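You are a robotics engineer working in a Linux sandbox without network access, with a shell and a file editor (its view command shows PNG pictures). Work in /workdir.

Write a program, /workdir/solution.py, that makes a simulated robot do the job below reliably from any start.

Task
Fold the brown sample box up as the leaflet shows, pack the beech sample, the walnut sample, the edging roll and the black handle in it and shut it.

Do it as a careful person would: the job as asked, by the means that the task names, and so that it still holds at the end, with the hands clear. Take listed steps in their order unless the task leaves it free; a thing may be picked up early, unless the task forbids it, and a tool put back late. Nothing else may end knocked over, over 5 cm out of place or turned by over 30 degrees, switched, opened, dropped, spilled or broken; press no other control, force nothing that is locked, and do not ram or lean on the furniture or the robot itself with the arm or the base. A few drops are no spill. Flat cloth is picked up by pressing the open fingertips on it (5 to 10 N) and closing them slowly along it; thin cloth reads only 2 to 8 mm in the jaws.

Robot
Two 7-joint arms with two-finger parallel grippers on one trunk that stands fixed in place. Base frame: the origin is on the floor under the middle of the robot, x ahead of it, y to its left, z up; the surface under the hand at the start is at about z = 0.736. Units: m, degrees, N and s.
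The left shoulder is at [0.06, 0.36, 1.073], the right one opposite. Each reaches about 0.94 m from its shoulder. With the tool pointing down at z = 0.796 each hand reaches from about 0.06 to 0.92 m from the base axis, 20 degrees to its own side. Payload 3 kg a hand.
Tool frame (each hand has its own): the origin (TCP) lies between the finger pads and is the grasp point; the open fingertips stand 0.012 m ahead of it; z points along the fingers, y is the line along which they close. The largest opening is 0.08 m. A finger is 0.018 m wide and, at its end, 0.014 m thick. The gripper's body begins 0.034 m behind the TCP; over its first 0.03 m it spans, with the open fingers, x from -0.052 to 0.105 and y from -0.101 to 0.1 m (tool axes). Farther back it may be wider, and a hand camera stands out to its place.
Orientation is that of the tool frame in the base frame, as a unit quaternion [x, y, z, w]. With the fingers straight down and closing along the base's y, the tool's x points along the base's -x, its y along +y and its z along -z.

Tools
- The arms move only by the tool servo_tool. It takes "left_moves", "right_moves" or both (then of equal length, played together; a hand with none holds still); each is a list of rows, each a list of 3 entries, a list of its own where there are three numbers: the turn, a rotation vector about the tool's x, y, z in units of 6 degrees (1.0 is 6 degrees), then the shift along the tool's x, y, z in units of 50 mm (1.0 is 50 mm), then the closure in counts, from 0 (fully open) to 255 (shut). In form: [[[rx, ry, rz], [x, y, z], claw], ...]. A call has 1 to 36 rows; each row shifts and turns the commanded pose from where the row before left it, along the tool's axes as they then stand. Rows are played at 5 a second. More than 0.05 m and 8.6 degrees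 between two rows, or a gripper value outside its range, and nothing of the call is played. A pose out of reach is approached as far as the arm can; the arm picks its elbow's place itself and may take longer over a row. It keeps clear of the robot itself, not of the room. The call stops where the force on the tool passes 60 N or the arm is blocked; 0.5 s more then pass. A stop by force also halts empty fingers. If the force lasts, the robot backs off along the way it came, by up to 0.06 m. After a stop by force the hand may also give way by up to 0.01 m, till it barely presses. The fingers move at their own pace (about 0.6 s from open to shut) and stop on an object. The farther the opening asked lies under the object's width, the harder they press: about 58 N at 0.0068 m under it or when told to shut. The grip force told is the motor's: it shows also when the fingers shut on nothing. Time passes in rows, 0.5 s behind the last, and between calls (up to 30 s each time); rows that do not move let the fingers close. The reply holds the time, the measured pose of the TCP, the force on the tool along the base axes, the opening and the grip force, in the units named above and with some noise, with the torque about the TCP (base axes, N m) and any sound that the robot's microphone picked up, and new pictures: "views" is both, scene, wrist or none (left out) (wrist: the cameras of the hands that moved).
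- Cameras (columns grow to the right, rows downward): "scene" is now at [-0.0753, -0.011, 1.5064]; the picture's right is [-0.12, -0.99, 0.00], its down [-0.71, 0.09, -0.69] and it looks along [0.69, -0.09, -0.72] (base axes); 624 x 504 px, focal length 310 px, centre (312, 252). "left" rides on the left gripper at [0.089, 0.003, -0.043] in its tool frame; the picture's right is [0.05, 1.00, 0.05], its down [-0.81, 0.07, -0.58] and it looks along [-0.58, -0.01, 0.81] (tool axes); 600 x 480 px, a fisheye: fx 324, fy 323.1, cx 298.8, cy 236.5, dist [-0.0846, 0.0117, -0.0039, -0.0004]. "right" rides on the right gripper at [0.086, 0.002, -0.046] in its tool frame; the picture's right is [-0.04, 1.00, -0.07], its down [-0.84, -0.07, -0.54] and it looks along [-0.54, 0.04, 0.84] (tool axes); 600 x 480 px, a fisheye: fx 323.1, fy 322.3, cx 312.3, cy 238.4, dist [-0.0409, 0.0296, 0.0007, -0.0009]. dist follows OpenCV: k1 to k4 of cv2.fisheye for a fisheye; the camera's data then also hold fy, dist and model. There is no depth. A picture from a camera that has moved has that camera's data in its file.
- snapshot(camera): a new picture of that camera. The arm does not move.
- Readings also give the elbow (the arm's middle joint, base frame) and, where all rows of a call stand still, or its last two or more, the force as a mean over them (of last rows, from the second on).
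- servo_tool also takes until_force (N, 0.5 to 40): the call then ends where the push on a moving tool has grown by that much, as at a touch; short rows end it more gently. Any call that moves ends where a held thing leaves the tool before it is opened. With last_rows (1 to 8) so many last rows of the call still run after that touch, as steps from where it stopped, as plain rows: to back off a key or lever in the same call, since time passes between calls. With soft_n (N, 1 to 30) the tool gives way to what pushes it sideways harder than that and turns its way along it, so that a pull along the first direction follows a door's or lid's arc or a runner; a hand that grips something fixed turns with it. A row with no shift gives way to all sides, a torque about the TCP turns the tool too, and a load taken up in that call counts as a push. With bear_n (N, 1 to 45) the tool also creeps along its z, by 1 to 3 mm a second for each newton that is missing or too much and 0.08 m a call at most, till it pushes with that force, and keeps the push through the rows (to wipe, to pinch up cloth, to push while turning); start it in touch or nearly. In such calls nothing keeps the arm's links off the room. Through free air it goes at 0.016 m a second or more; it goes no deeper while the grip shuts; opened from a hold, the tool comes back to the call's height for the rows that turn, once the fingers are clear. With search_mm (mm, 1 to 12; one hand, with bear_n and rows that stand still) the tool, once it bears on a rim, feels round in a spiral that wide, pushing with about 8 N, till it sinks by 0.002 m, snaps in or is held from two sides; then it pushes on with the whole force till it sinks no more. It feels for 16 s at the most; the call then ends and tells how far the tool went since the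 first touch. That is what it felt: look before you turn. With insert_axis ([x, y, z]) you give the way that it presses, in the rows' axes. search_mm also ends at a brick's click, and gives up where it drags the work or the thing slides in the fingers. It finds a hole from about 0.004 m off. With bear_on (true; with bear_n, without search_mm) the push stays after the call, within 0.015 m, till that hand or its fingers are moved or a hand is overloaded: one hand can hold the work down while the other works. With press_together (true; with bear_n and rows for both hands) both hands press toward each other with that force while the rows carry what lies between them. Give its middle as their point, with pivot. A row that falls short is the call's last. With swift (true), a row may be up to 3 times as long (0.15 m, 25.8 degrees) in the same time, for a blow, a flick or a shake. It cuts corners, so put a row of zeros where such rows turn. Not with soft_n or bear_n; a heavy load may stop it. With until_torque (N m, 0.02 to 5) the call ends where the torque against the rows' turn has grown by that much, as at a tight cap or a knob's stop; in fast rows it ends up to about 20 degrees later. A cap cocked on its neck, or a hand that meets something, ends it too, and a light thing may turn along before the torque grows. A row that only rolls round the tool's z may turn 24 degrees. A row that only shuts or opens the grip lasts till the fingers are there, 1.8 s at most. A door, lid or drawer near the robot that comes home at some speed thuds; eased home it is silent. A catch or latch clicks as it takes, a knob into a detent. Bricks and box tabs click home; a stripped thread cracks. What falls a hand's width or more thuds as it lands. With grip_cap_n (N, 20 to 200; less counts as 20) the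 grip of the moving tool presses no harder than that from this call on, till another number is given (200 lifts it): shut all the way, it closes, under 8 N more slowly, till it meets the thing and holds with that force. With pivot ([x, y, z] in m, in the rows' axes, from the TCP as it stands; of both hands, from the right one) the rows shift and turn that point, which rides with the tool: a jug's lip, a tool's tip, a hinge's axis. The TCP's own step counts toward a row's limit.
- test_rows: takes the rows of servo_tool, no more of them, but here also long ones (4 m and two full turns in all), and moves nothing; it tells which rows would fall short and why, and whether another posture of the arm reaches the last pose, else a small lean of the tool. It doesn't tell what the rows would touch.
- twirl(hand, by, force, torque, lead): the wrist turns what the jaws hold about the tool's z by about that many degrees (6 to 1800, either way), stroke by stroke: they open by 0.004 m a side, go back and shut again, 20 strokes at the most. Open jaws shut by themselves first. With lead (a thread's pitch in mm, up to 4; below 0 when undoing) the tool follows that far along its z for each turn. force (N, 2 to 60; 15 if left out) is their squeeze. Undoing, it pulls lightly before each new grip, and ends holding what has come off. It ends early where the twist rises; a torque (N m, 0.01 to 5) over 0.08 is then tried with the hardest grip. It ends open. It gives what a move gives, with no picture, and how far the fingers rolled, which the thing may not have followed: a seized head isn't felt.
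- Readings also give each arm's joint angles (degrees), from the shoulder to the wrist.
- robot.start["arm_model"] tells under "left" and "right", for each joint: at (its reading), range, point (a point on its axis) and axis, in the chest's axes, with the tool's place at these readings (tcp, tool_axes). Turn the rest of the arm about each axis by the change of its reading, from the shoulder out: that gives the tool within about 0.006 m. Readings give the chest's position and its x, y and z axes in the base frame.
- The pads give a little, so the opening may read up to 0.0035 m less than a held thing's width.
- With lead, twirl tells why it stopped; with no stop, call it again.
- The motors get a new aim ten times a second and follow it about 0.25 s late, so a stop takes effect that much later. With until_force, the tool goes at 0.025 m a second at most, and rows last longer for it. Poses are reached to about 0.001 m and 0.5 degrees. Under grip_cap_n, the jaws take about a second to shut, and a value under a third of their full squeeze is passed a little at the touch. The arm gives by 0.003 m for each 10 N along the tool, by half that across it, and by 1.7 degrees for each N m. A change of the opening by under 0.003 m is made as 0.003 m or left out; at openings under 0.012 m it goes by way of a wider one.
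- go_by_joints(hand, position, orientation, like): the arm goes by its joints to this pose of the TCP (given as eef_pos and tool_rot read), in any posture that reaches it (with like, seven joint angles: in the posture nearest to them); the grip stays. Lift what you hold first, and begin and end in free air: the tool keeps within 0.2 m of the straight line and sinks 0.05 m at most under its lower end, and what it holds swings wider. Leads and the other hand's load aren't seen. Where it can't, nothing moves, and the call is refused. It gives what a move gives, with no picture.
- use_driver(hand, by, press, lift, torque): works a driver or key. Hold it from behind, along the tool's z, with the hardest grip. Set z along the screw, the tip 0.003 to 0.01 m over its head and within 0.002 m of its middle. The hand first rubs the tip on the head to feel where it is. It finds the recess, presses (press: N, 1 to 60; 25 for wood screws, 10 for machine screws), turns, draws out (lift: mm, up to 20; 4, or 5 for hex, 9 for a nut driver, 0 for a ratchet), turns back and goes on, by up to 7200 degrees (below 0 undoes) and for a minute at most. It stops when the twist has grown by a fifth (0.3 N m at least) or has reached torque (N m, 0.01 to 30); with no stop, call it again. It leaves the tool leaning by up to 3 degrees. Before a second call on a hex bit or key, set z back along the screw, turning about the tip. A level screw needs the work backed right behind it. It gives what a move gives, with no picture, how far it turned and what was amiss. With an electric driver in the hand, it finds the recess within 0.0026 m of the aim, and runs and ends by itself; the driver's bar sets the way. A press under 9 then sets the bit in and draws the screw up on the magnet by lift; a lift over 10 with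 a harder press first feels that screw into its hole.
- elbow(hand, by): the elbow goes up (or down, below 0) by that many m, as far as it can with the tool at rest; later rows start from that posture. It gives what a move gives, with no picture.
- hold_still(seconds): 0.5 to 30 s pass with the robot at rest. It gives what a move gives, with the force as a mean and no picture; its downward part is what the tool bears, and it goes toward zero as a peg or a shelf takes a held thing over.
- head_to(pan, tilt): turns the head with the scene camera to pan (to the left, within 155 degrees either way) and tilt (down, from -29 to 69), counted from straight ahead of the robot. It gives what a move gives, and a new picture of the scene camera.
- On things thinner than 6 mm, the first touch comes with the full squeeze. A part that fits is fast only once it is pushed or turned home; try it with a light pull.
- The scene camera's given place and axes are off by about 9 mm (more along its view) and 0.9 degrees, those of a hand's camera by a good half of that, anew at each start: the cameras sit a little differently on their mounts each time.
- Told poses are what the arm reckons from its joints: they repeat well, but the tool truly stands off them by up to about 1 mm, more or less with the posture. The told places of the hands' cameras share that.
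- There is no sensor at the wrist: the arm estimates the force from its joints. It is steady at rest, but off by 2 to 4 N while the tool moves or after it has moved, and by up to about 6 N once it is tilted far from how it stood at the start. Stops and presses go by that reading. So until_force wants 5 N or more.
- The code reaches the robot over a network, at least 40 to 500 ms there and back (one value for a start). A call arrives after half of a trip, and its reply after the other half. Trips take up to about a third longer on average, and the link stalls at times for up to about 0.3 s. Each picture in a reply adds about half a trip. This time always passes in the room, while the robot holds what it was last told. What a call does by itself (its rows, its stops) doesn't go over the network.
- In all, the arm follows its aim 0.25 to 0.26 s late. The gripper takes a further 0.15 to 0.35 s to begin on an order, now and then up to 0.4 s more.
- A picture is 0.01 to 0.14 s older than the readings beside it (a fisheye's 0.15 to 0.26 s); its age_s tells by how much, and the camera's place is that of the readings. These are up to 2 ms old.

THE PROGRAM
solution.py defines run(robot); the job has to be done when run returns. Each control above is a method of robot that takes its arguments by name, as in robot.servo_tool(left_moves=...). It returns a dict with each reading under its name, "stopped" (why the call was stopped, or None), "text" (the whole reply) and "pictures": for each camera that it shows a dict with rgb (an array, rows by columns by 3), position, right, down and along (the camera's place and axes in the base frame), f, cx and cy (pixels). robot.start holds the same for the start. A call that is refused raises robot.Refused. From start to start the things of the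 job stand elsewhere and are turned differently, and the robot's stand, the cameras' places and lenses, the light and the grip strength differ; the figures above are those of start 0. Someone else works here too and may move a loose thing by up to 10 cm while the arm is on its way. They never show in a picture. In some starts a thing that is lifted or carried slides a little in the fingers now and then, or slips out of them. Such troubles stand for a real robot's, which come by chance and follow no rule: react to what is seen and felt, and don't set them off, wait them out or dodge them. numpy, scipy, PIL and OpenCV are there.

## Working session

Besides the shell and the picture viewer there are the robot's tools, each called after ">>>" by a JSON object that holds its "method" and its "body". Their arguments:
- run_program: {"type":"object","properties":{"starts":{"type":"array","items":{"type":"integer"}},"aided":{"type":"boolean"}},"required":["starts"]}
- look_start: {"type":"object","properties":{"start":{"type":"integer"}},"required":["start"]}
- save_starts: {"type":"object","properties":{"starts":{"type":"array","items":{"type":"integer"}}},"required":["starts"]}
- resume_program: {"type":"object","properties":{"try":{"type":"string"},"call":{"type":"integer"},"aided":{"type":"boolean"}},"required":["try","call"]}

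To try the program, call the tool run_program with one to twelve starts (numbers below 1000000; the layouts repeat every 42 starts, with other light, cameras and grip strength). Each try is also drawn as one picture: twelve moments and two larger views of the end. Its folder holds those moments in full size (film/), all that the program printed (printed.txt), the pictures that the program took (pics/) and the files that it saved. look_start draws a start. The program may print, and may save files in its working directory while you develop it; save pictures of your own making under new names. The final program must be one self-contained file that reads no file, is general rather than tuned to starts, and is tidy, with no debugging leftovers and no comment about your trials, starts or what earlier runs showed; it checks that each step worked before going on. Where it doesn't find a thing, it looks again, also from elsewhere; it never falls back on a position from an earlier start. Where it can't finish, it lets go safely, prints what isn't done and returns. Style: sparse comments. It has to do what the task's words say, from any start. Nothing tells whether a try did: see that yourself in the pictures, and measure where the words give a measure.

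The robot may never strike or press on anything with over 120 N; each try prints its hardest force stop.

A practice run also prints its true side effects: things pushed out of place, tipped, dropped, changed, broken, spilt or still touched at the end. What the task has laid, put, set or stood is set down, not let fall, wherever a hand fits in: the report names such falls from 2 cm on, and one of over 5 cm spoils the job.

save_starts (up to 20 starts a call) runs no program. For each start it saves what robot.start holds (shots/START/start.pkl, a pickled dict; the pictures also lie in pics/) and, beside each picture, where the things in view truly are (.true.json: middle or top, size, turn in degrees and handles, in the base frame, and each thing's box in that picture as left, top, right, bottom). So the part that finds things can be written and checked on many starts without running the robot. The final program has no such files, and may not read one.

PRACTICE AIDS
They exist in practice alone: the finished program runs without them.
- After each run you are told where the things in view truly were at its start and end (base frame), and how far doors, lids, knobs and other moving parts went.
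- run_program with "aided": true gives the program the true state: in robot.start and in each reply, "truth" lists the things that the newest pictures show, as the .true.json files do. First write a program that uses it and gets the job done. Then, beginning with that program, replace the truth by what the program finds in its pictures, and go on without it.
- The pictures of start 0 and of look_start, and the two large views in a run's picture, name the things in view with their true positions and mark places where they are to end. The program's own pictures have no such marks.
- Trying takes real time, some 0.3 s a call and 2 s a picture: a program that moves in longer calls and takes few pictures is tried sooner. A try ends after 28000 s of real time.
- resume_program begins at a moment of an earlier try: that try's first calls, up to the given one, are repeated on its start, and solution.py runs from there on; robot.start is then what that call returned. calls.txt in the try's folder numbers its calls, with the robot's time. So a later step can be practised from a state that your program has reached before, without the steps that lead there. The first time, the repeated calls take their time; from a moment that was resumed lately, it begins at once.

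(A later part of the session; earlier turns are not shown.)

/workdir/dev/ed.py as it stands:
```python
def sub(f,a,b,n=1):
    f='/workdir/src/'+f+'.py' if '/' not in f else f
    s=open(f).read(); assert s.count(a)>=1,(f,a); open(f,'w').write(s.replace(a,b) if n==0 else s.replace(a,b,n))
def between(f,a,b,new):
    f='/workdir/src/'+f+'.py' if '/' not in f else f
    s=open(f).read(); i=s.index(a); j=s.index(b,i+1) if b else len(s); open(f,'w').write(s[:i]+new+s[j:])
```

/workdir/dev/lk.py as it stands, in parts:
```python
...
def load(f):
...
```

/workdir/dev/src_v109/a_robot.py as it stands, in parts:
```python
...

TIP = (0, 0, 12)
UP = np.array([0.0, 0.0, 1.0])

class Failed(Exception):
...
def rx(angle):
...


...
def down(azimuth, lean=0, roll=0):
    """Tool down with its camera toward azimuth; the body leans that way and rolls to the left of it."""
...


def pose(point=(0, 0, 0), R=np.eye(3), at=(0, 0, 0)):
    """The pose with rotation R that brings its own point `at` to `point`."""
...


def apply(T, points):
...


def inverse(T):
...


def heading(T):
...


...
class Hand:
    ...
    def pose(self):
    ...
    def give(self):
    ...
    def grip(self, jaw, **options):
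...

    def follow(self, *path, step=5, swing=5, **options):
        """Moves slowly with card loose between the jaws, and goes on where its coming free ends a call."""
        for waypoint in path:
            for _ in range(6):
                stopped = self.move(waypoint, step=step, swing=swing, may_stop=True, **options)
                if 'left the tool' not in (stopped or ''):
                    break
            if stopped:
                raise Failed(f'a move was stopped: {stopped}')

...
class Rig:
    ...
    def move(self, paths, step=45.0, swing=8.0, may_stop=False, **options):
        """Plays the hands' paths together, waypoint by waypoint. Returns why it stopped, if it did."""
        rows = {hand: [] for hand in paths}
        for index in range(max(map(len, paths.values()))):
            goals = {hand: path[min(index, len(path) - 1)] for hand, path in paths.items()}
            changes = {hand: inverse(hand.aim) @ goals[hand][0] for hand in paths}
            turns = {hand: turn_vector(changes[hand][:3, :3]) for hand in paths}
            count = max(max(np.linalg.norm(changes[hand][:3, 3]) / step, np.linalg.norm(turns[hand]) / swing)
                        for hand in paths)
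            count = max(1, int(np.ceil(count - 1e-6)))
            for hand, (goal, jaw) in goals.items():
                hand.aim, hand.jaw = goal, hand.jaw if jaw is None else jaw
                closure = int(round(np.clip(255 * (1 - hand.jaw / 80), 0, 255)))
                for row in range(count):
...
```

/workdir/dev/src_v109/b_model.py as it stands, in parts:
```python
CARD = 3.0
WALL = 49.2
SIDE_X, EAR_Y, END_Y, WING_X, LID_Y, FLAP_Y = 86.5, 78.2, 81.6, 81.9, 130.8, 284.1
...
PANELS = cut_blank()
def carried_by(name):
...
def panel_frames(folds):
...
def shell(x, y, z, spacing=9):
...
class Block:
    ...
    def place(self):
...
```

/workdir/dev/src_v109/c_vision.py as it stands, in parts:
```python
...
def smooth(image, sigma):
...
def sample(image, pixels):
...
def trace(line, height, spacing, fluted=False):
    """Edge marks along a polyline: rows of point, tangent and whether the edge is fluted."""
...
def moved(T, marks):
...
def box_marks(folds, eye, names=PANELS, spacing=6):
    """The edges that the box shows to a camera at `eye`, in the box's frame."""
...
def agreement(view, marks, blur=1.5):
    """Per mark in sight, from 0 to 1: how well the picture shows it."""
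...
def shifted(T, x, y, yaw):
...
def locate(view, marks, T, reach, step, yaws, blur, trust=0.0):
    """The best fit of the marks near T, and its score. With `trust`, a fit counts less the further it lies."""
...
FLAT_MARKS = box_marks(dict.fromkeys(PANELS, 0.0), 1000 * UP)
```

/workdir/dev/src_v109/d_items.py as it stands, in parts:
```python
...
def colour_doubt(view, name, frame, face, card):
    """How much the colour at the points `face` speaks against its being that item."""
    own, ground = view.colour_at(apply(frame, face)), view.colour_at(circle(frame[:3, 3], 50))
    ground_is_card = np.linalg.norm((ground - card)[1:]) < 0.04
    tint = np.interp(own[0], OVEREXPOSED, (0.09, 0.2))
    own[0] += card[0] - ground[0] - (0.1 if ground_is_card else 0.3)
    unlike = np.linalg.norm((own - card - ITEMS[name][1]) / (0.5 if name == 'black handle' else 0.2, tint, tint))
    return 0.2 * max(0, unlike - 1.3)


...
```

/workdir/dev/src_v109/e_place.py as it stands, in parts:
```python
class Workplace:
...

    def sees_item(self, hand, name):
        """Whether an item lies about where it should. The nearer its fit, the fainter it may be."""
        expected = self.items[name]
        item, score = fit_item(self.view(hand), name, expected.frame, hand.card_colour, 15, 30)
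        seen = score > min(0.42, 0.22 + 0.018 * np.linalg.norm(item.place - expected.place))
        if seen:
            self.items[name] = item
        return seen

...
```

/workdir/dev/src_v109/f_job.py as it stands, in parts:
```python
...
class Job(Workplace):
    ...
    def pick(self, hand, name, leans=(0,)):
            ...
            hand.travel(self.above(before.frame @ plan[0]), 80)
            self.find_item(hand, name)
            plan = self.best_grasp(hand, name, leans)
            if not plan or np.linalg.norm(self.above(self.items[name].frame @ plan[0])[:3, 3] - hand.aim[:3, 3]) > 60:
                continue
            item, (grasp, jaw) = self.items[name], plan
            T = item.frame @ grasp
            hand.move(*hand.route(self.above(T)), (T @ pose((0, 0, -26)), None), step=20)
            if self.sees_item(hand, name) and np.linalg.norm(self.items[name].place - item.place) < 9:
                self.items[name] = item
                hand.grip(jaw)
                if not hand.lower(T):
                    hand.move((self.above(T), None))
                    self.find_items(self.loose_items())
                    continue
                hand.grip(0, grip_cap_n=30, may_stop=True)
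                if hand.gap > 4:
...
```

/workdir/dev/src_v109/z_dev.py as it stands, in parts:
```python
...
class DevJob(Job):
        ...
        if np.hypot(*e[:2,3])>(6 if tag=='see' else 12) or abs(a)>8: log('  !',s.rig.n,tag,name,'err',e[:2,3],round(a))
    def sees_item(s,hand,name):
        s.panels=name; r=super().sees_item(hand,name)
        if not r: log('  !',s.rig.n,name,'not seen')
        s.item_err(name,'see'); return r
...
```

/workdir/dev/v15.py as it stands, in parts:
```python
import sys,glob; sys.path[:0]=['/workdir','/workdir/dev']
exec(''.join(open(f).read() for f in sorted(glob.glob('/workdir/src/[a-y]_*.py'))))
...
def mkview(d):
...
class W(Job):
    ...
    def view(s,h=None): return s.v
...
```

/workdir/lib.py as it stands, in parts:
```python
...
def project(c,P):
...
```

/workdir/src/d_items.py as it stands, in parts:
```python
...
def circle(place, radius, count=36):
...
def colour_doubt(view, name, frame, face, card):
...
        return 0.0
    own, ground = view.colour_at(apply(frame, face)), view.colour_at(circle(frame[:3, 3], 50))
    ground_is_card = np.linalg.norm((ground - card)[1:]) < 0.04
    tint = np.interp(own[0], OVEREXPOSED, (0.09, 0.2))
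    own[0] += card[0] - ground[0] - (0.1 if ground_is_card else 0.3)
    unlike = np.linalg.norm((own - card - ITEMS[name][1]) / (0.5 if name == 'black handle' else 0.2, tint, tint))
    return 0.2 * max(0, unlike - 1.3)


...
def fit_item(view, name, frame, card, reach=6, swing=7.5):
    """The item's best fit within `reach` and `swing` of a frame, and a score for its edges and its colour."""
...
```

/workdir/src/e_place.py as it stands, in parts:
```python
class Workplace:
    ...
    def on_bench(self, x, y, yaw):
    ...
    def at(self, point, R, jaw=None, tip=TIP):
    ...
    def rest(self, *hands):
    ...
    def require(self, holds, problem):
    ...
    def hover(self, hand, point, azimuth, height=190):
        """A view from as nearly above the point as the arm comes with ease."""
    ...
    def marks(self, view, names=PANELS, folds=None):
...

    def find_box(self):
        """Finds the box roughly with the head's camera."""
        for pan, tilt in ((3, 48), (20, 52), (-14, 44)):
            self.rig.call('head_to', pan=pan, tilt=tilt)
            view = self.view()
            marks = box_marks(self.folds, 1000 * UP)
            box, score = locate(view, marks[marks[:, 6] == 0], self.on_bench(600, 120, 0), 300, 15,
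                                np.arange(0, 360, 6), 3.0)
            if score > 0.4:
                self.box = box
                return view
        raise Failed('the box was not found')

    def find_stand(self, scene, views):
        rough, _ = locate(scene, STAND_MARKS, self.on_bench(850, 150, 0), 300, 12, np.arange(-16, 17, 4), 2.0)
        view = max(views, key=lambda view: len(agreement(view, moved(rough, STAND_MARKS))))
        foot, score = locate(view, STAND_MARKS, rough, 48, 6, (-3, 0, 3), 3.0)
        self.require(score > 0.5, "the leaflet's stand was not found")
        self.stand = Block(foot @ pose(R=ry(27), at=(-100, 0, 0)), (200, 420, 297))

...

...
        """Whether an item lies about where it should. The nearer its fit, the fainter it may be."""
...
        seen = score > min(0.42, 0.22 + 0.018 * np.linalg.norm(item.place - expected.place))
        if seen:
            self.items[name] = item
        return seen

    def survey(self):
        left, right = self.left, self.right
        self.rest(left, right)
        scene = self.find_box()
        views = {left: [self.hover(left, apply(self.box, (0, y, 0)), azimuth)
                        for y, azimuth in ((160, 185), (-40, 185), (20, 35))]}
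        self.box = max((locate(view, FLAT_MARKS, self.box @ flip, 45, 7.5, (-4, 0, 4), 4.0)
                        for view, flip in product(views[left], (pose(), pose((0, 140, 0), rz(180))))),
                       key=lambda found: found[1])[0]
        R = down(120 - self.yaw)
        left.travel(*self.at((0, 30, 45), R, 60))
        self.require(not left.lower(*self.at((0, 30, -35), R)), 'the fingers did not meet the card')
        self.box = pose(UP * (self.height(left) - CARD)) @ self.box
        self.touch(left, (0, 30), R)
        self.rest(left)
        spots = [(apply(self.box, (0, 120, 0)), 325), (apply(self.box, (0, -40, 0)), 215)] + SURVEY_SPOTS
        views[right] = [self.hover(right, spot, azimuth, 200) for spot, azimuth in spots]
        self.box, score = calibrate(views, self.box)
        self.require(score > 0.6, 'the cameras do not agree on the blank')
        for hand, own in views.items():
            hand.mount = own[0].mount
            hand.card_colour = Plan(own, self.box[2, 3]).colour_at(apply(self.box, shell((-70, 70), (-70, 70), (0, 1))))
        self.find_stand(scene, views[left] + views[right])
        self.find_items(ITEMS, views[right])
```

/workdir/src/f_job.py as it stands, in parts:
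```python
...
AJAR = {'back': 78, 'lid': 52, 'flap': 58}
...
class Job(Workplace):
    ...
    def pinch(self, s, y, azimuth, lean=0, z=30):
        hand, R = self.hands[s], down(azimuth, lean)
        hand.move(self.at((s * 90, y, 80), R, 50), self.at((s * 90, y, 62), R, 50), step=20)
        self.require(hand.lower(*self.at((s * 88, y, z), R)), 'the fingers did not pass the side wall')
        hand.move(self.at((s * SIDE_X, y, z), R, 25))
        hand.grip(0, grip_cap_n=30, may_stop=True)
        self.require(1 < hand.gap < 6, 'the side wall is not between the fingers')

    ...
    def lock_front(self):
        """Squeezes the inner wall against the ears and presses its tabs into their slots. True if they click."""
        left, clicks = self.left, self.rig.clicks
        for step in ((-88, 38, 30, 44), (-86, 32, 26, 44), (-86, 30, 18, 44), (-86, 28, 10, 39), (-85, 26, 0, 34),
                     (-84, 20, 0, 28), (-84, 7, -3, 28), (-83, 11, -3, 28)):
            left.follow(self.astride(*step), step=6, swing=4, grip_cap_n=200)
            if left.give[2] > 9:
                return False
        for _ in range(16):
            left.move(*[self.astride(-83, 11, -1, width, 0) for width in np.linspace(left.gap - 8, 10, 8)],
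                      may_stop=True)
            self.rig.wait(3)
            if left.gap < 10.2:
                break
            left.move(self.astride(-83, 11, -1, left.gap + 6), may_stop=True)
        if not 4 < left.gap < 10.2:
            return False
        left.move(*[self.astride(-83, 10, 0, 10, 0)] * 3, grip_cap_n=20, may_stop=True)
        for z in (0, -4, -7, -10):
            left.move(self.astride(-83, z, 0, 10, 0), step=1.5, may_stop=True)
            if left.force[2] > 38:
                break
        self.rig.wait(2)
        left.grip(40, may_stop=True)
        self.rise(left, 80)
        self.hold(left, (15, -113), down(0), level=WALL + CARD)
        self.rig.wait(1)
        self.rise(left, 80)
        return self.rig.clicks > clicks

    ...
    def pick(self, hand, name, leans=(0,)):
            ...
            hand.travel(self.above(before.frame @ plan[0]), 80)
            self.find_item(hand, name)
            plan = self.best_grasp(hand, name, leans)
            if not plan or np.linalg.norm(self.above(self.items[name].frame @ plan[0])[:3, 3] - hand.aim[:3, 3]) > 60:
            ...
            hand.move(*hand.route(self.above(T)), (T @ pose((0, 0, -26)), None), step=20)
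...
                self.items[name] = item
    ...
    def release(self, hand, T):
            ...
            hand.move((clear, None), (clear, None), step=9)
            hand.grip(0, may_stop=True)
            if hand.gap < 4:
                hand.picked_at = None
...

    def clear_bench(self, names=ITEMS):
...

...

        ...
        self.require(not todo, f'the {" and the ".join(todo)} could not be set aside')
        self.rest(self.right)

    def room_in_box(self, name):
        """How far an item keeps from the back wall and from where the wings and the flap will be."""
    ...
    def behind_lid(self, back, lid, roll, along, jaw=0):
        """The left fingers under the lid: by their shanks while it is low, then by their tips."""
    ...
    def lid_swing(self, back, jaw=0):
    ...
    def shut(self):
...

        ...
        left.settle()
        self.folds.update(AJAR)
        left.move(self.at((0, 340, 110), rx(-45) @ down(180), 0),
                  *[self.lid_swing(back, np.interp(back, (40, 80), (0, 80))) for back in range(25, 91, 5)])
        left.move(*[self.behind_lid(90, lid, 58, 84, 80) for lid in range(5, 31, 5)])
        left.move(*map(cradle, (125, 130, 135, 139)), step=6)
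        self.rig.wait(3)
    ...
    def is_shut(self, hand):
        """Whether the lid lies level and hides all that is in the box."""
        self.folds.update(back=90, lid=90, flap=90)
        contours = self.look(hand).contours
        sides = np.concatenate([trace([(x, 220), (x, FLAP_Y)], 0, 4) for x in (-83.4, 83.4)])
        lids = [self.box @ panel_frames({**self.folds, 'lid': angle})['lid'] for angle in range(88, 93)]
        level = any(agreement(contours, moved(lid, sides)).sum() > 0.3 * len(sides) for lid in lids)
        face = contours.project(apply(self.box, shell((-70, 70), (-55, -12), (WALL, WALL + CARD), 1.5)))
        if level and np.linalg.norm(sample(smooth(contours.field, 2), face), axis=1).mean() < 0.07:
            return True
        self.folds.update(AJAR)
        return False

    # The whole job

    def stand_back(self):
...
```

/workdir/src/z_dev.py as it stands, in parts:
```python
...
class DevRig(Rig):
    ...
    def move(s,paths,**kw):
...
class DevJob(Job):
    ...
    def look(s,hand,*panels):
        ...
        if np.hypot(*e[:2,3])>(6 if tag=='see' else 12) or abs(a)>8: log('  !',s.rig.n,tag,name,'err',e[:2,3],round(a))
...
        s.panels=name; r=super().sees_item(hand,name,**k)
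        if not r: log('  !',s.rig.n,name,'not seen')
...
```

>>> {"method": "resume_program", "body": {"try": "111_start1030", "call": 658, "aided": true}}

```text
start 1030: the program ran to its end; ended at 1229 s after 17 calls; force stops 0; side effects: none; picture: runs/112_start1030/film.png
truly, at the start (base frame, m): brown sample box middle [0.682, 0.057, 0.75], turned 9.0 degrees; beech sample middle [0.715, -0.166, 0.758], turned -117.0 degrees; brown sample box inside top [0.682, 0.059, 0.752], turned 9.0 degrees; walnut sample middle [0.63, -0.242, 0.758], turned -172.0 degrees; edging roll middle [0.784, -0.365, 0.758], turned 155.0 degrees; black handle middle [0.822, -0.254, 0.755], turned 66.0 degrees; brown sample box left back ear middle [0.556, 0.144, 0.75], turned to 0.0 degrees (shut 90.0, open 0.0); brown sample box left side middle [0.572, 0.04, 0.75], turned to 0.0 degrees (shut 90.0, open 0.0); brown sample box left lid wing middle [0.549, 0.249, 0.75], turned to 0.0 degrees (shut 90.0, open 0.0); brown sample box back wall middle [0.665, 0.162, 0.75], turned to -0.0 degrees (shut 90.0, open 0.0); brown sample box left front ear middle [0.589, -0.067, 0.75], turned to -0.0 degrees (shut 90.0, open 0.0); brown sample box lid middle [0.649, 0.262, 0.75], turned to 0.0 degrees (shut 90.0, open 0.0); brown sample box front wall middle [0.699, -0.048, 0.75], turned to -0.0 degrees (shut 90.0, open 0.0); brown sample box wall top middle [0.703, -0.075, 0.75], turned to -0.0 degrees (shut 90.0, open 0.0); brown sample box right back ear middle [0.775, 0.179, 0.75], turned to 0.0 degrees (shut 90.0, open 0.0); brown sample box lid flap middle [0.634, 0.357, 0.75], turned to 0.0 degrees (shut 90.0, open 0.0)
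truly, at the end (base frame, m): brown sample box middle [0.547, 0.076, 0.75], turned 10.0 degrees; beech sample middle [0.531, 0.103, 0.761], turned 13.0 degrees; brown sample box inside top [0.547, 0.078, 0.752], turned 10.0 degrees; walnut sample middle [0.551, 0.036, 0.761], turned -168.0 degrees; edging roll middle [0.59, 0.097, 0.761], turned 124.0 degrees; black handle middle [0.494, 0.038, 0.758], turned 69.0 degrees; brown sample box inner wall middle [0.567, -0.036, 0.784], turned to 37.9 degrees (shut 90.0, open 0.0); brown sample box front wall middle [0.565, -0.028, 0.755], turned to 10.3 degrees (shut 90.0, open 0.0); brown sample box wall top middle [0.569, -0.051, 0.763], turned to 82.6 degrees (shut 90.0, open 0.0); brown sample box left front ear middle [0.503, -0.013, 0.776], turned to 86.2 degrees (shut 90.0, open 0.0); brown sample box right front ear middle [0.617, 0.008, 0.775], turned to 86.9 degrees (shut 90.0, open 0.0); brown sample box back wall middle [0.529, 0.181, 0.75], turned to 0.0 degrees (shut 90.0, open 0.0); brown sample box left back ear middle [0.474, 0.144, 0.776], turned to 88.9 degrees (shut 90.0, open 0.0); brown sample box right back ear middle [0.592, 0.163, 0.775], turned to 90.5 degrees (shut 90.0, open 0.0); brown sample box lid middle [0.512, 0.281, 0.75], turned to -0.0 degrees (shut 90.0, open 0.0); brown sample box left side middle [0.46, 0.061, 0.775], turned to 86.6 degrees (shut 90.0, open 0.0)
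truly, parts that move: brown sample box left back ear turns from 90 (shut) to 0 (open) degrees: 0 at the start, -34.8 to 152.4 on the way, 88.9 at the end; brown sample box left side turns from 90 (shut) to 0 (open) degrees: 0 at the start, 0 to 148.3 on the way, 86.6 at the end; brown sample box left lid wing turns from 90 (shut) to 0 (open) degrees: 0 at the start, 0 to 0.2 on the way, 0.2 at the end; brown sample box back wall turns from 90 (shut) to 0 (open) degrees: -0 at the start, -1.6 to 0.9 on the way, 0 at the end; brown sample box left front ear turns from 90 (shut) to 0 (open) degrees: -0 at the start, -34.8 to 145.9 on the way, 86.2 at the end; brown sample box lid turns from 90 (shut) to 0 (open) degrees: 0 at the start, -0.2 to 0.2 on the way, -0 at the end; brown sample box front wall turns from 90 (shut) to 0 (open) degrees: -0 at the start, -4.2 to 90.8 on the way, 10.3 at the end; brown sample box wall top turns from 90 (shut) to 0 (open) degrees: -0 at the start, -2 to 149.6 on the way, 82.6 at the end
```

```bash
cd /workdir && cat runs/112_start1030/log.txt; cut -c1-200 runs/112_start1030/trace.txt
```

```text
F [ 2.3 -1.5 -0.5] [ 1.7 -0.8 -3.2] 59.8
[0.5 0.1 9.8] {('side', 1): 89.7, ('side', -1): 86.6, ('ear', 1, -1): 86.9, ('ear', -1, -1): 86.2, ('ear', 1, 1): 90.5, ('ear', -1, 1): 88.9, 'front': 10.3, 'top': 82.6, 'inner': 37.9, 'back': -0.0} [ -5.8 -89.7  47.1]
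3 run servo t1219 side+=90 side-=87 ear+-=87 ear--=86 ear-+=89 front=10 top=83 inner=38 lid=0 flap=64 box 0 0 1 y0 t0 l:e -1.2 0.1 -0.3 l:F 3 -2 -2 l:g52.1 r:e 0.0 0.0 0.0 r:F 2 0 -1
4 run servo t1221 wing-=0 l:g27.9
5 run snaps t1221
6 run servo t1222 l:e -1.4 0.8 -1.6
7 run snaps t1222
8 run servo t1223
9 run snaps t1223
10 run servo t1225 back=0
11 run snaps t1225
12 run servo t1226
13 run snaps t1226
14 run servo t1228 ear++=90
15 run snaps t1228
16 run servo t1229
17 run snaps t1229
```

```bash
cd /workdir && cat > /tmp/e.py <<'EOF'
import sys; sys.path.insert(0,'/workdir/dev')
from ed import *
sub('d_items','''    """How much the colour at the points `face` speaks against its being that item."""
''','''    """How much the colour at the points `face` speaks against its being that item, given the card's colour."""
    if card is None:
        return 0.0
''')
sub('e_place','def sees_item(self, hand, name):','def sees_item(self, hand, name, by_colour=True):')
sub('e_place','''        expected = self.items[name]
        item, score = fit_item(self.view(hand), name, expected.frame, hand.card_colour, 15, 30)
''','''        expected, card = self.items[name], hand.card_colour if by_colour else None
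        item, score = fit_item(self.view(hand), name, expected.frame, card, 15, 30)
''')
sub('f_job','''            if self.sees_item(hand, name) and np.linalg.norm(self.items[name].place - item.place) < 9:''',
'''            if self.sees_item(hand, name, by_colour=False) and np.linalg.norm(self.items[name].place - item.place) < 9:''')
sub('z_dev','def sees_item(s,hand,name):','def sees_item(s,hand,name,**k):')
sub('z_dev','super().sees_item(hand,name)','super().sees_item(hand,name,**k)')
EOF
python3 /tmp/e.py; dev/build "RETRY=True"; cat > dev/v23.py <<'EOF'
import sys; sys.path.insert(0,'/workdir/dev')
from v15 import *
# edge-only scores in close looks: at the item, and at empty places 45 mm off
def go(f):
    d=load(f)
    if d['kind']!='sees_item' or d['poses'][d['hand']][0][2,3]-d['box'][2,3]>60: return
    v=mkview(d); n=d['panels']; fr=d['items'][n][0]; out=[]
    for off in ((0,0),(0,60),(0,-60),(25,25),(-25,25)):
        F=fr@pose((*off,0))
        for card in (d['card'],None):
            a,s=fit_item(v,n,F,card,15,30); e=np.linalg.norm(a.place-F[:3,3]); out.append(s>min(.42,.22+.018*e) and e<9)
    return out
from multiprocessing import Pool
R=np.array([r for r in Pool(4).map(go,sorted(glob.glob('/workdir/runs/101_*/looks/*.pkl'))) if r]); print(len(R),R.mean(0).reshape(-1,2))
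EOF
python3 dev/v23.py
```

```text
63 [[0.94 0.94]
 [0.   0.  ]
 [0.   0.  ]
 [0.   0.02]
 [0.   0.  ]]
```

>>> {"method": "run_program", "body": {"starts": [1030,1039], "aided": true}}

```text
start 1030: the program ran to its end; ended at 1303 s after 706 calls; force stops 0; side effects: none; picture: runs/113_start1030/film.png
truly, at the start (base frame, m): brown sample box middle [0.682, 0.057, 0.75], turned 9.0 degrees; beech sample middle [0.715, -0.166, 0.758], turned -117.0 degrees; brown sample box inside top [0.682, 0.059, 0.752], turned 9.0 degrees; walnut sample middle [0.63, -0.242, 0.758], turned -172.0 degrees; edging roll middle [0.784, -0.365, 0.758], turned 155.0 degrees; black handle middle [0.822, -0.254, 0.755], turned 66.0 degrees; brown sample box left back ear middle [0.556, 0.144, 0.75], turned to 0.0 degrees (shut 90.0, open 0.0); brown sample box left side middle [0.572, 0.04, 0.75], turned to 0.0 degrees (shut 90.0, open 0.0); brown sample box left lid wing middle [0.549, 0.249, 0.75], turned to 0.0 degrees (shut 90.0, open 0.0); brown sample box back wall middle [0.665, 0.162, 0.75], turned to -0.0 degrees (shut 90.0, open 0.0); brown sample box left front ear middle [0.589, -0.067, 0.75], turned to -0.0 degrees (shut 90.0, open 0.0); brown sample box lid middle [0.649, 0.262, 0.75], turned to 0.0 degrees (shut 90.0, open 0.0); brown sample box front wall middle [0.699, -0.048, 0.75], turned to -0.0 degrees (shut 90.0, open 0.0); brown sample box wall top middle [0.703, -0.075, 0.75], turned to -0.0 degrees (shut 90.0, open 0.0); brown sample box right back ear middle [0.775, 0.179, 0.75], turned to 0.0 degrees (shut 90.0, open 0.0); brown sample box lid flap middle [0.634, 0.357, 0.75], turned to 0.0 degrees (shut 90.0, open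 0.0)
truly, at the end (base frame, m): brown sample box inside top [0.545, 0.066, 0.752], turned 10.0 degrees; aerial coupler middle [0.516, -0.613, 0.767], turned -92.0 degrees; large grommet cover middle [0.586, -0.627, 0.766], turned -92.0 degrees; large grommet middle [0.671, -0.631, 0.763], turned -92.0 degrees
truly, parts that move: brown sample box left back ear turns from 90 (shut) to 0 (open) degrees: 0 at the start, -41.2 to 153.1 on the way, 89.5 at the end; brown sample box left side turns from 90 (shut) to 0 (open) degrees: 0 at the start, 0 to 149.9 on the way, 91 at the end; brown sample box left lid wing turns from 90 (shut) to 0 (open) degrees: 0 at the start, 0 to 154.4 on the way, 91.2 at the end; brown sample box back wall turns from 90 (shut) to 0 (open) degrees: -0 at the start, -2.3 to 90.5 on the way, 87.4 at the end; brown sample box left front ear turns from 90 (shut) to 0 (open) degrees: -0 at the start, -41.3 to 148 on the way, 89.6 at the end; brown sample box lid turns from 90 (shut) to 0 (open) degrees: 0 at the start, -1.5 to 92.4 on the way, 92.4 at the end; brown sample box front wall turns from 90 (shut) to 0 (open) degrees: -0 at the start, -9.2 to 90.9 on the way, 89.4 at the end; brown sample box wall top turns from 90 (shut) to 0 (open) degrees: -0 at the start, -4.8 to 97.8 on the way, 89.9 at the end

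start 1039: the program ran to its end; ended at 1247 s after 713 calls; force stops 0; side effects: none; picture: runs/113_start1039/film.png
truly, at the start (base frame, m): brown sample box middle [0.585, 0.226, 0.732], turned 132.0 degrees; beech sample middle [0.586, -0.101, 0.74], turned 32.0 degrees; brown sample box inside top [0.583, 0.225, 0.734], turned 132.0 degrees; walnut sample middle [0.839, -0.223, 0.74], turned -91.0 degrees; edging roll middle [0.586, -0.192, 0.741], turned 72.0 degrees; black handle middle [0.656, 0.006, 0.737], turned 70.0 degrees; brown sample box right side middle [0.511, 0.309, 0.732], turned to 0.0 degrees (shut 90.0, open 0.0); brown sample box right back ear middle [0.432, 0.239, 0.732], turned to 0.0 degrees (shut 90.0, open 0.0); brown sample box back wall middle [0.505, 0.155, 0.732], turned to -0.0 degrees (shut 90.0, open 0.0); brown sample box right front ear middle [0.591, 0.38, 0.732], turned to -0.0 degrees (shut 90.0, open 0.0); brown sample box right lid wing middle [0.36, 0.161, 0.732], turned to 0.0 degrees (shut 90.0, open 0.0); brown sample box front wall middle [0.664, 0.296, 0.732], turned to -0.0 degrees (shut 90.0, open 0.0); brown sample box lid middle [0.43, 0.088, 0.732], turned to 0.0 degrees (shut 90.0, open 0.0); aerial coupler middle [0.609, -0.5, 0.749], turned -83.0 degrees; brown sample box left side middle [0.658, 0.143, 0.732], turned to 0.0 degrees (shut 90.0, open 0.0); brown sample box left back ear middle [0.579, 0.072, 0.732], turned to 0.0 degrees (shut 90.0, open 0.0)
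truly, at the end (base frame, m): brown sample box middle [0.547, 0.065, 0.732], turned 10.0 degrees; aerial coupler middle [0.609, -0.5, 0.749], turned -83.0 degrees; large grommet cover middle [0.68, -0.503, 0.748], turned -83.0 degrees; large grommet middle [0.765, -0.493, 0.745], turned -83.0 degrees
truly, parts that move: brown sample box right side turns from 90 (shut) to 0 (open) degrees: 0 at the start, 0 to 154.2 on the way, 91.5 at the end; brown sample box right back ear turns from 90 (shut) to 0 (open) degrees: 0 at the start, -57.3 to 153.6 on the way, 89.5 at the end; brown sample box back wall turns from 90 (shut) to 0 (open) degrees: -0 at the start, -1.3 to 90.5 on the way, 87.4 at the end; brown sample box right front ear turns from 90 (shut) to 0 (open) degrees: -0 at the start, -57.3 to 147.4 on the way, 89.6 at the end; brown sample box right lid wing turns from 90 (shut) to 0 (open) degrees: 0 at the start, 0 to 156.4 on the way, 92.5 at the end; brown sample box front wall turns from 90 (shut) to 0 (open) degrees: -0 at the start, -0 to 90.8 on the way, 89.4 at the end; brown sample box lid turns from 90 (shut) to 0 (open) degrees: 0 at the start, -2.5 to 92.5 on the way, 92.5 at the end; brown sample box left side turns from 90 (shut) to 0 (open) degrees: 0 at the start, 0 to 152.4 on the way, 90.2 at the end
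```

```bash
cd /workdir && dev/r 2 | cut -c1-1500
```

```text
== 113_start1030
  FAILED 274 the tabs did not click home
8 the front wall c350 t652 lock 10 top=-0.3 ff32.1 lock 24 top=89.9 ff27.7 grips(6, 325)
10  the lid wings c453 t853 wing-=46/40
16 e black handle c673 t1234 stand(6, 657)
17 utting the box c706 t1302 shut True 180
== 113_start1039
8 the front wall c354 t619 lock 23 top=88.1 ff25.6 grips(6, 330)
  ! 621 STOP row 6 (right hand): touch
17 utting the box c713 t1246 shut True 92
```

```bash
cd /workdir && dev/t 113_1030 674 690 190; dev/t 113_1030 245 275 230; python3 - <<'EOF'
import glob,re
for f in sorted(glob.glob('/workdir/runs/1[01]*/trace.txt')):
    L=open(f).read().split('\n'); i=[k for k,l in enumerate(L) if ' shut ' in l]
    if not i: continue
    i=i[0]; g=lambda l:' '.join(re.findall(r'r:[eF] \S+ \S+ \S+|l:F \S+ \S+ \S+|box \S+ \S+',l))
    print(f[14:27],g(L[i-2]) if 'settle' in L[i-1] else g(L[i-1]),'|',g(L[i]),'|',g(L[i+1]),g(L[i+2]))
EOF
```

```text
674 travel
675 settle go_by t1240 r:e 0.4 -0.5 -0.2
676 touch
677 touch r:e 0.6 -0.0 2.9 r:F 1 1 6
678 hold r:e 0.8 0.0 6.8 r:F 1 1 17
679 hold r:e 0.6 -0.2 4.4 r:F 2 -0 10
680 settle go_by t1247
681 shut back=87 lid=5
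682 shut back=90 lid=29 l:e -0.3 0.7 0.7
683 shut lid=48 box 3 -1 1 y-0 t0
684 shut hold_ t1259
685 shut r:e -0.2 -0.7 -0.2 r:F 3 -1 0
686 shut lid=45 box 2 -5 1 y-0 t0 r:g38.2
687 shut lid=62 box 2 -11 1 y-0 t0 r:g8.2
688 shut
689 shut lid=67 flap=105 box 2 1 1 y-0 t0
690 shut lid=69
245 rise r:e -0.3 0.8 -1.6
246 travel
249 travel
250 settle go_by t473 r:e -0.4 0.0 0.4
251 pinch r:e 0.9 0.3 -0.3 r:g63.8
252 lower r:e -0.5 0.1 0.1
253 pinch
254 pinch r:g2.7
255 travel
258 raise_front side-=81 front=-5 top=-2 inner=-2 back=-2 box 3 2 27 y-0 t9 l:e -0.7 -0.7 3.0 l:F 3 1 13 l:g38.6
259 raise_front side-=85 front=-9 top=-5 inner=-4 box 3 2 33 y-0 t5 l:e -0.8 0.7 -0.2 l:F 1 -3 -0 l:g9.9
260 raise_front side-=90 front=0 top=-0 inner=-0 back=0 box -1 1 1 y-0 t0 l:e 0.7 0.6 -0.1 r:e -0.5 -0.3 3.7 r:F -2 -1 10
261 raise_front
262 raise_front l:F -0 1 0
263 follow
264 follow
265 follow
266 follow
267 follow
268 follow
269 follow
270 follow
271 lock_front ear+-=90 l:g2.7 r:F -0 -3 6
272 lock_front hold_ t513
273 fold_front ear+-=88
274 rise
275 stand_back snaps t516
101_start310/ r:e 2.3 -0.6 4.7 r:F -1 3 11 |  |  l:F -1 4 -0
101_start311/ r:e 1.7 -0.4 4.8 r:F 3 2 14 |  | l:F -2 1 3 
101_start312/ r:e 1.1 0.2 4.8 r:F 0 1 9 | l:F -2 4 2 |  
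101_start313/ r:e 1.5 0.2 3.8 r:F 0 1 10 |  |  l:F -3 7 3
101_start314/  | l:F 4 1 0 |  r:e 0.8 -0.2 5.7
101_start315/ r:e 0.4 -0.9 3.7 r:F -1 2 12 |  |  l:F 4 4 -0
101_start316/ r:e 1.0 -0.2 4.4 r:F 0 2 13 |  |  
101_start317/ r:e 1.8 0.2 5.1 r:F -0 1 15 |  |  l:F 4 2 1
101_start318/ r:e 1.3 -0.3 4.4 r:F 3 2 8 |  |  
101_start319/ r:e 1.7 -0.5 4.6 r:F 1 3 11 |  |  
104_start324/ r:e 0.4 -0.3 4.9 | l:F -0 2 0 | r:F -0 0 13 
104_start325/ r:e 0.8 -0.6 4.0 r:F 0 0 9 |  |  
104_start326/ r:e 0.6 -1.1 4.9 |  |  
104_start327/ r:e 1.2 -0.4 4.0 r:F -0 2 13 |  | l:F 4 1 0 
104_start338/ r:e 1.2 -0.3 3.9 r:F 3 3 8 |  |  
104_start339/ r:e 0.6 -0.5 4.7 r:F -0 1 9 | l:F -1 0 -4 |  
104_start340/ r:e 2.2 0.2 4.1 r:F 2 2 10 | box 1 -1 |  l:F 3 2 2
104_start341/ r:e 1.4 -0.7 5.3 r:F -2 2 13 |  |  
105_start342/ r:e 1.5 -0.8 4.0 r:F 2 1 10 |  | l:F 1 1 3 
113_start1030 r:e 0.6 -0.2 4.4 r:F 2 -0 10 |  |  box 3 -1
113_start1039 r:e 0.9 -0.6 5.3 r:F -1 1 13 |  |  l:F -2 4 2
```

```bash
cd /workdir && cat > dev/v24.py <<'EOF'
import sys,json; sys.path.insert(0,'/workdir/dev')
from v15 import *
from lib import true_pose
def own(run,n,like):
    d=load(like); j=json.load(open(f'/workdir/runs/{run}/pics/{n}.json')); p=dict(d['pic']); p.update({k:j[k] for k in j if k in p})
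    p['rgb']=cv2.imread(f'/workdir/runs/{run}/pics/{n}.png')[...,::-1].copy(); d['pic']=p; return d
RIGID=[n for n in PANELS if n not in carried_by('back')]
if __name__=='__main__':
    like=sorted(glob.glob('/workdir/runs/113_start1030/looks/*.pkl'))[-3]
    d=own('111_start1030','703_right',like); w=W(d); v=w.v; print(d['kind'],{k:x for k,x in d['folds'].items() if x!=90})
    out=[]
    for back in (30,34,38,42):
        w.folds['back']=back; w.box=w.on_bench(547,66.5,10)
        for names in (PANELS,RIGID):
            m=w.marks(v,names); T,s=locate(v,m,w.box,18,6,(-3,0,3),4.0,trust=0.01); print(back,len(m),T[:2,3],round(heading(T),1),round(s,2),end=' | ')
        print()
    im=cv2.resize(d['pic']['rgb'][...,::-1],None,fx=1.5,fy=1.5)
    for TT,c in ((T,(0,255,0)),(w.box,(0,0,255))):
        for p in v.project(moved(TT,m)[:,:3]): cv2.circle(im,tuple(int(x) for x in (p+.5)*1.5),1,c,-1)
    cv2.imwrite('/workdir/dev/a.png',im)
EOF
python3 dev/v24.py
```

```text
look {'base': 0.0, 'back': 38, 'lid': 0.0, 'flap': 58, ('wing', -1): 94}
30 168 [542.7561  65.3098] 9.6 0.8 | 30 130 [542.7103  65.3112] 9.7 0.88 | 
34 168 [542.7358  65.3203] 9.7 0.83 | 34 130 [542.7103  65.3112] 9.7 0.88 | 
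38 168 [542.7075  65.3071] 9.7 0.8 | 38 130 [542.7103  65.3112] 9.7 0.88 | 
42 168 [542.7242  65.3113] 9.7 0.82 | 42 130 [542.7103  65.3112] 9.7 0.88 | 
```

View /workdir/dev/a.png

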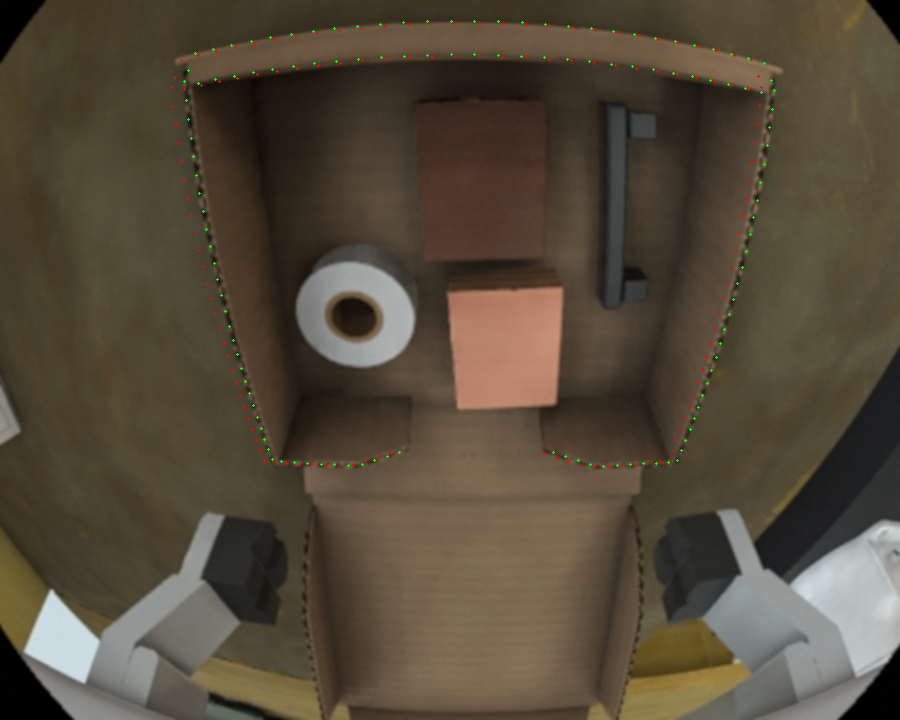

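```bash
cd /workdir && cat > dev/v25.py <<'EOF'
from v24 import *
L=sorted(glob.glob('/workdir/runs/113_start1030/looks/*.pkl'))
def believed(n,like):
    a=load(like); rel=inverse(a['box'])@mkview(a).told; d=own('111_start1030',n,like); B=mkview(d).told@inverse(rel); return d,B
names=[f.split('/')[-1][:-4] for f in sorted(glob.glob('/workdir/runs/111_start1030/pics/[67]*_right.png'))]
for n in names:
    if int(n[:3])>737: break
    d,B=believed(n,L[-1] if n[:3]=='737' else L[-3])
    if abs(heading(B)-10)>4 or abs(B[0,3]-550)>30: continue
    w=W(d); w.box=w.on_bench(*B[:2,3],heading(B)); T,s=locate(w.v,w.marks(w.v),w.box,18,6,(-3,0,3),4.0,trust=0.01)
    print(n,B[:3,3].round(1),round(heading(B),1),'fit',T[:2,3].round(1),round(heading(T),1),round(s,2))
print(load(L[-1])['box'][:3,3], load(L[-3])['box'][:3,3], load(L[-3])['T']['brown sample box']['centre'])
EOF
cd dev && python3 v25.py
```

```text
605_right [548.3  69.9 788.9] 10.0 fit [547.1  66.5] 10.2 0.79
608_right [547.9  66.5 749.5] 10.0 fit [547.2  66.6] 10.3 0.81
632_right [547.8  67.3 748.9] 10.4 fit [547.2  66.8] 10.3 0.81
634_right [547.7  67.3 748.9] 10.4 fit [547.1  66.8] 10.3 0.82
656_right [548.1  67.2 749. ] 10.4 fit [547.1  66.7] 10.3 0.81
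658_right [548.1  67.2 749. ] 10.4 fit [547.1  66.7] 10.3 0.81
679_right [547.8  66.9 749. ] 10.4 fit [547.2  67.1] 10.4 0.81
681_right [547.8  66.9 749. ] 10.4 fit [547.2  67.1] 10.4 0.81
703_right [548.6  67.7 748.9] 10.3 fit [542.7  65.3] 9.7 0.8
705_right [548.6  67.7 748.9] 10.3 fit [542.7  65.3] 9.7 0.8
737_right [542.7  64.8 747.8] 9.5 fit [557.2  48.8] 9.0 0.23
[542.0851  67.6131 748.5361] [546.359   69.0172 748.5361] [0.544, 0.069, 0.75]
```

```bash
cd /workdir && python3 - <<'EOF'
import glob,re,collections
for f in sorted(glob.glob('/workdir/runs/1[01][1346]*/trace.txt')):
    c=collections.defaultdict(list)
    for l in open(f):
        w=l.split()
        if w[1] in('lever','fold_ear','raise_front','shut','travel','fold_over','rest'):
            for h,g in re.findall(r'([lr]):g([\d.]+)',l):
                if float(g)>4: c[w[1][-5:]+h].append(round(float(g)))
    if c: print(f[14:27],*['%s%d/%d'%(k,len(v),max(v)) for k,v in c.items()])
EOF
grep -E "[lr]:g" runs/113_start1030/trace.txt | awk '$1>120 && $1<245' | sed -E 's/ (side|ear|front|top|inner|back|lid|wing|flap)[+-]*=[-0-9]+//g; s/ [lr]:[eF] \S+ \S+ \S+//g; s/ box .* t[0-9]+//' | tr '\n' ';' | cut -c1-900
```

```text
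101_start310/ d_earl1/10 frontl1/14 ravell1/44 shutr1/26
101_start311/ d_earr1/15 d_earl2/20 frontl1/25 ravelr1/11 ravell2/45 shutr1/30
101_start312/ ravell1/24 shutr1/20
101_start313/ ravell2/34 shutr1/23
101_start314/ ravell1/24
101_start315/ ravell2/24 shutr1/18
101_start317/ frontl1/8 ravelr1/62 ravell2/38 shutr1/29
103_start320/ d_earr4/57 d_earl3/56 frontl1/20 ravelr1/25 ravell2/56
103_start321/ ravell1/17
103_start322/ d_earr2/55 d_earl2/11 frontl1/25 ravell2/51
104_start323/ d_earl1/9 frontl1/20
104_start324/ d_earr3/56 d_earl2/10 frontl1/25 ravelr1/20 ravell2/41 shutr1/31
104_start326/ ravelr2/24 d_earr3/56 d_earl3/56 frontl1/32 ravell2/48 leverl1/16 shutr2/40
104_start327/ ravell1/24 shutr1/13
104_start338/ d_earr4/55 d_earl1/11 frontl1/25 ravelr1/15 ravell2/41 shutr1/36
104_start340/ d_earr2/20 d_earl2/18 frontl1/35 ravelr1/32 ravell2/53 shutr2/36
104_start341/ d_earr4/57 d_earl3/52 frontl1/36 ravelr1/32 ravell2/53 shutr2/36
104_start342/ frontl1/8 ravell1/31
106_start323/ frontl1/25
113_start1030 d_earr4/56 d_earl3/60 frontl2/39 ravelr1/28 ravell2/52 shutr2/38
153 pinch servo t294 l:g2.7;154 fold_ear servo t296 r:g25.0;169 fold_ear servo t326 r:g56.5;174 pinch servo t334 r:g33.4;175 pinch servo t337 r:g2.7;176 fold_ear servo t339 l:g21.6;191 fold_ear servo t368 l:g60.1;197 pinch servo t378 l:g33.0;198 pinch servo t380 l:g2.7;199 fold_ear servo t382 r:g26.2;214 fold_ear servo t411 r:g55.6;219 pinch servo t418 r:g34.0;220 pinch servo t421 r:g2.7;221 fold_ear servo t423 l:g21.4;239 pinch servo t456 r:g60.1;242 pinch servo t463 r:g2.7;
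```

```bash
cd /workdir && cat > /tmp/e.py <<'EOF'
import sys; sys.path.insert(0,'/workdir/dev')
from ed import *
sub('a_robot','''        rows = {hand: [] for hand in paths}
''','''        rows = {hand: [] for hand in paths}
        if all(hand.jaw > 0 for hand in paths):
            options.setdefault('grip_cap_n', FULL_GRIP)  # A cap left on slows the jaws.
''')
sub('a_robot','''TIP = (0, 0, 12)
''','''GENTLE_GRIP, FULL_GRIP = 30, 200
TIP = (0, 0, 12)
''')
sub('f_job','grip_cap_n=30','grip_cap_n=GENTLE_GRIP',0)
sub('f_job','step=6, swing=4, grip_cap_n=200)','step=6, swing=4)')
sub('a_robot','def follow(self, *path, step=5, swing=5, **options):','def follow(self, *path, step=5, swing=5):')
sub('a_robot','swing=swing, may_stop=True, **options)','swing=swing, may_stop=True)')
sub('f_job','''            hand.grip(0, may_stop=True)
            if hand.gap < 4:''','''            hand.grip(0, grip_cap_n=GENTLE_GRIP, may_stop=True)
            if hand.gap < 4:''')
between('f_job','''        self.folds.update(AJAR)
        left.move(self.at((0, 340''','''        left.move(*map(cradle, (125''','''        left.move(self.at((0, 340, 110), rx(-45) @ down(180), 0))
        swing = [self.lid_swing(back, np.interp(back, (40, 80), (0, 80))) for back in range(25, 91, 5)]
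        swing += [self.behind_lid(90, lid, 58, 84, 80) for lid in range(5, 31, 5)]
        for first in range(0, len(swing), 4):
            left.move(*swing[first:first + 4])
            self.require(right.give[2] > 2, 'the box slid from under the fingers')
        self.folds.update(AJAR)
''')
between('f_job','''        self.folds.update(back=90, lid=90, flap=90)
''','''    # The whole job''','''        self.folds.update(back=90, lid=90, flap=90)
        sides = np.concatenate([trace([(x, 220), (x, FLAP_Y)], 0, 4) for x in (-83.4, 83.4)])
        with suppress(Failed):
            contours = self.look(hand).contours
            lids = [self.box @ panel_frames({**self.folds, 'lid': angle})['lid'] for angle in range(88, 93)]
            level = any(agreement(contours, moved(lid, sides)).sum() > 0.3 * len(sides) for lid in lids)
            face = contours.project(apply(self.box, shell((-70, 70), (-55, -12), (WALL, WALL + CARD), 1.5)))
            if level and np.linalg.norm(sample(smooth(contours.field, 2), face), axis=1).mean() < 0.07:
                return True
        self.folds.update(AJAR)
        return False

''')
EOF
python3 /tmp/e.py; grep -n "grip_cap" src/[a-y]*.py | cut -c1-130; cat > dev/v26.py <<'EOF'
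from v24 import *
L=sorted(glob.glob('/workdir/runs/113_start1030/looks/*.pkl')); e=load(L[-3])
for n in ('749_scene','751_scene'):
    d=own('111_start1030',n,L[0]); d['box']=e['box']; w=W(d); v=w.v
    for tag,f in (('open',{}),('ajar',AJAR)):
        m=box_marks({**e['folds'],**f},1000*UP)
        for t,vv,mm in (('plain',v,m[m[:,6]==0]),('cont',v.contours,m)):
            T,s=locate(vv,mm,w.on_bench(600,120,0),300,15,np.arange(0,360,6),3.0); print(n,tag,t,len(mm),T[:2,3].round(),round(heading(T)),round(s,2))
EOF
cd dev; python3 v26.py
```

```text
src/a_robot.py:227:            options.setdefault('grip_cap_n', FULL_GRIP)  # A cap left on slows the jaws.
src/f_job.py:33:        hand.grip(0, grip_cap_n=GENTLE_GRIP, may_stop=True)
src/f_job.py:277:        left.move(*[self.astride(-83, 10, 0, 10, 0)] * 3, grip_cap_n=20, may_stop=True)
src/f_job.py:566:                hand.grip(0, grip_cap_n=GENTLE_GRIP, may_stop=True)
src/f_job.py:592:            hand.grip(0, grip_cap_n=GENTLE_GRIP, may_stop=True)
749_scene open plain 90 [919. 186.] -168 0.49
749_scene open cont 196 [ 575. -123.] 9 0.58
749_scene ajar plain 74 [312. 277.] -92 0.51
749_scene ajar cont 80 [ 307. -130.] -91 0.67
751_scene open plain 90 [920. 186.] -169 0.49
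751_scene open cont 196 [ 575. -122.] 9 0.58
751_scene ajar plain 74 [312. 278.] -92 0.52
751_scene ajar cont 80 [ 307. -135.] -91 0.68
```

```bash
cd /workdir && cat > /tmp/e.py <<'EOF'
import sys; sys.path.insert(0,'/workdir/dev')
from ed import *
sub('e_place','''    def find_stand(self''','''    def seek_box(self):
        """Finds the box roughly by looking round its last known place."""
        fits = []
        for x, y in ((0, -170), (-120, 0), (0, 170), (120, 0)):
            guess = shifted(self.box, x, y, 0)
            view = self.hover(self.right, guess[:3, 3], 250, 230)
            marks = box_marks(self.folds, apply(inverse(guess), view.eye))
            box, _ = locate(view, marks, guess, 120, 10, np.arange(-45, 46, 5), 5.0)
            fits.append((box, agreement(view, moved(box, marks)).sum() / max(len(marks), 25)))
        box, score = max(fits, key=lambda found: found[1])
        self.require(score > 0.3, 'the box was not found')
        self.box = box

    def find_stand(self''')
sub('f_job','''            self.rest(self.right)
            self.find_box()
''','''            self.seek_box()
''')
sub('e_place','''    def find_box(self):
        """Finds the box roughly with the head's camera."""''','''    def find_blank(self):
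        """Finds the flat blank roughly with the head's camera."""''')
between('e_place','''            marks = box_marks(self.folds, 1000 * UP)''','''            if score > 0.4:''','''            box, score = locate(view, FLAT_MARKS, self.on_bench(600, 120, 0), 300, 15, np.arange(0, 360, 6), 3.0)
''')
sub('e_place','scene = self.find_box()','scene = self.find_blank()')
EOF
python3 /tmp/e.py; cd dev; python3 -c "
from v24 import *
print(FLAT_MARKS[:,6].sum())"; cd ..; cat > /tmp/x.py <<'EOF'
class J2(DevJob):
    done=False
    def shut(s):
        if not s.done and s.left.mount[0,3]>0:
            s.done=True; s.box=shifted(s.box,-35,190,0); raise Failed('test: box lost')
        super().shut()
DEVJOB=J2
EOF
dev/build "$(cat /tmp/x.py)"
```

```text
0.0
```

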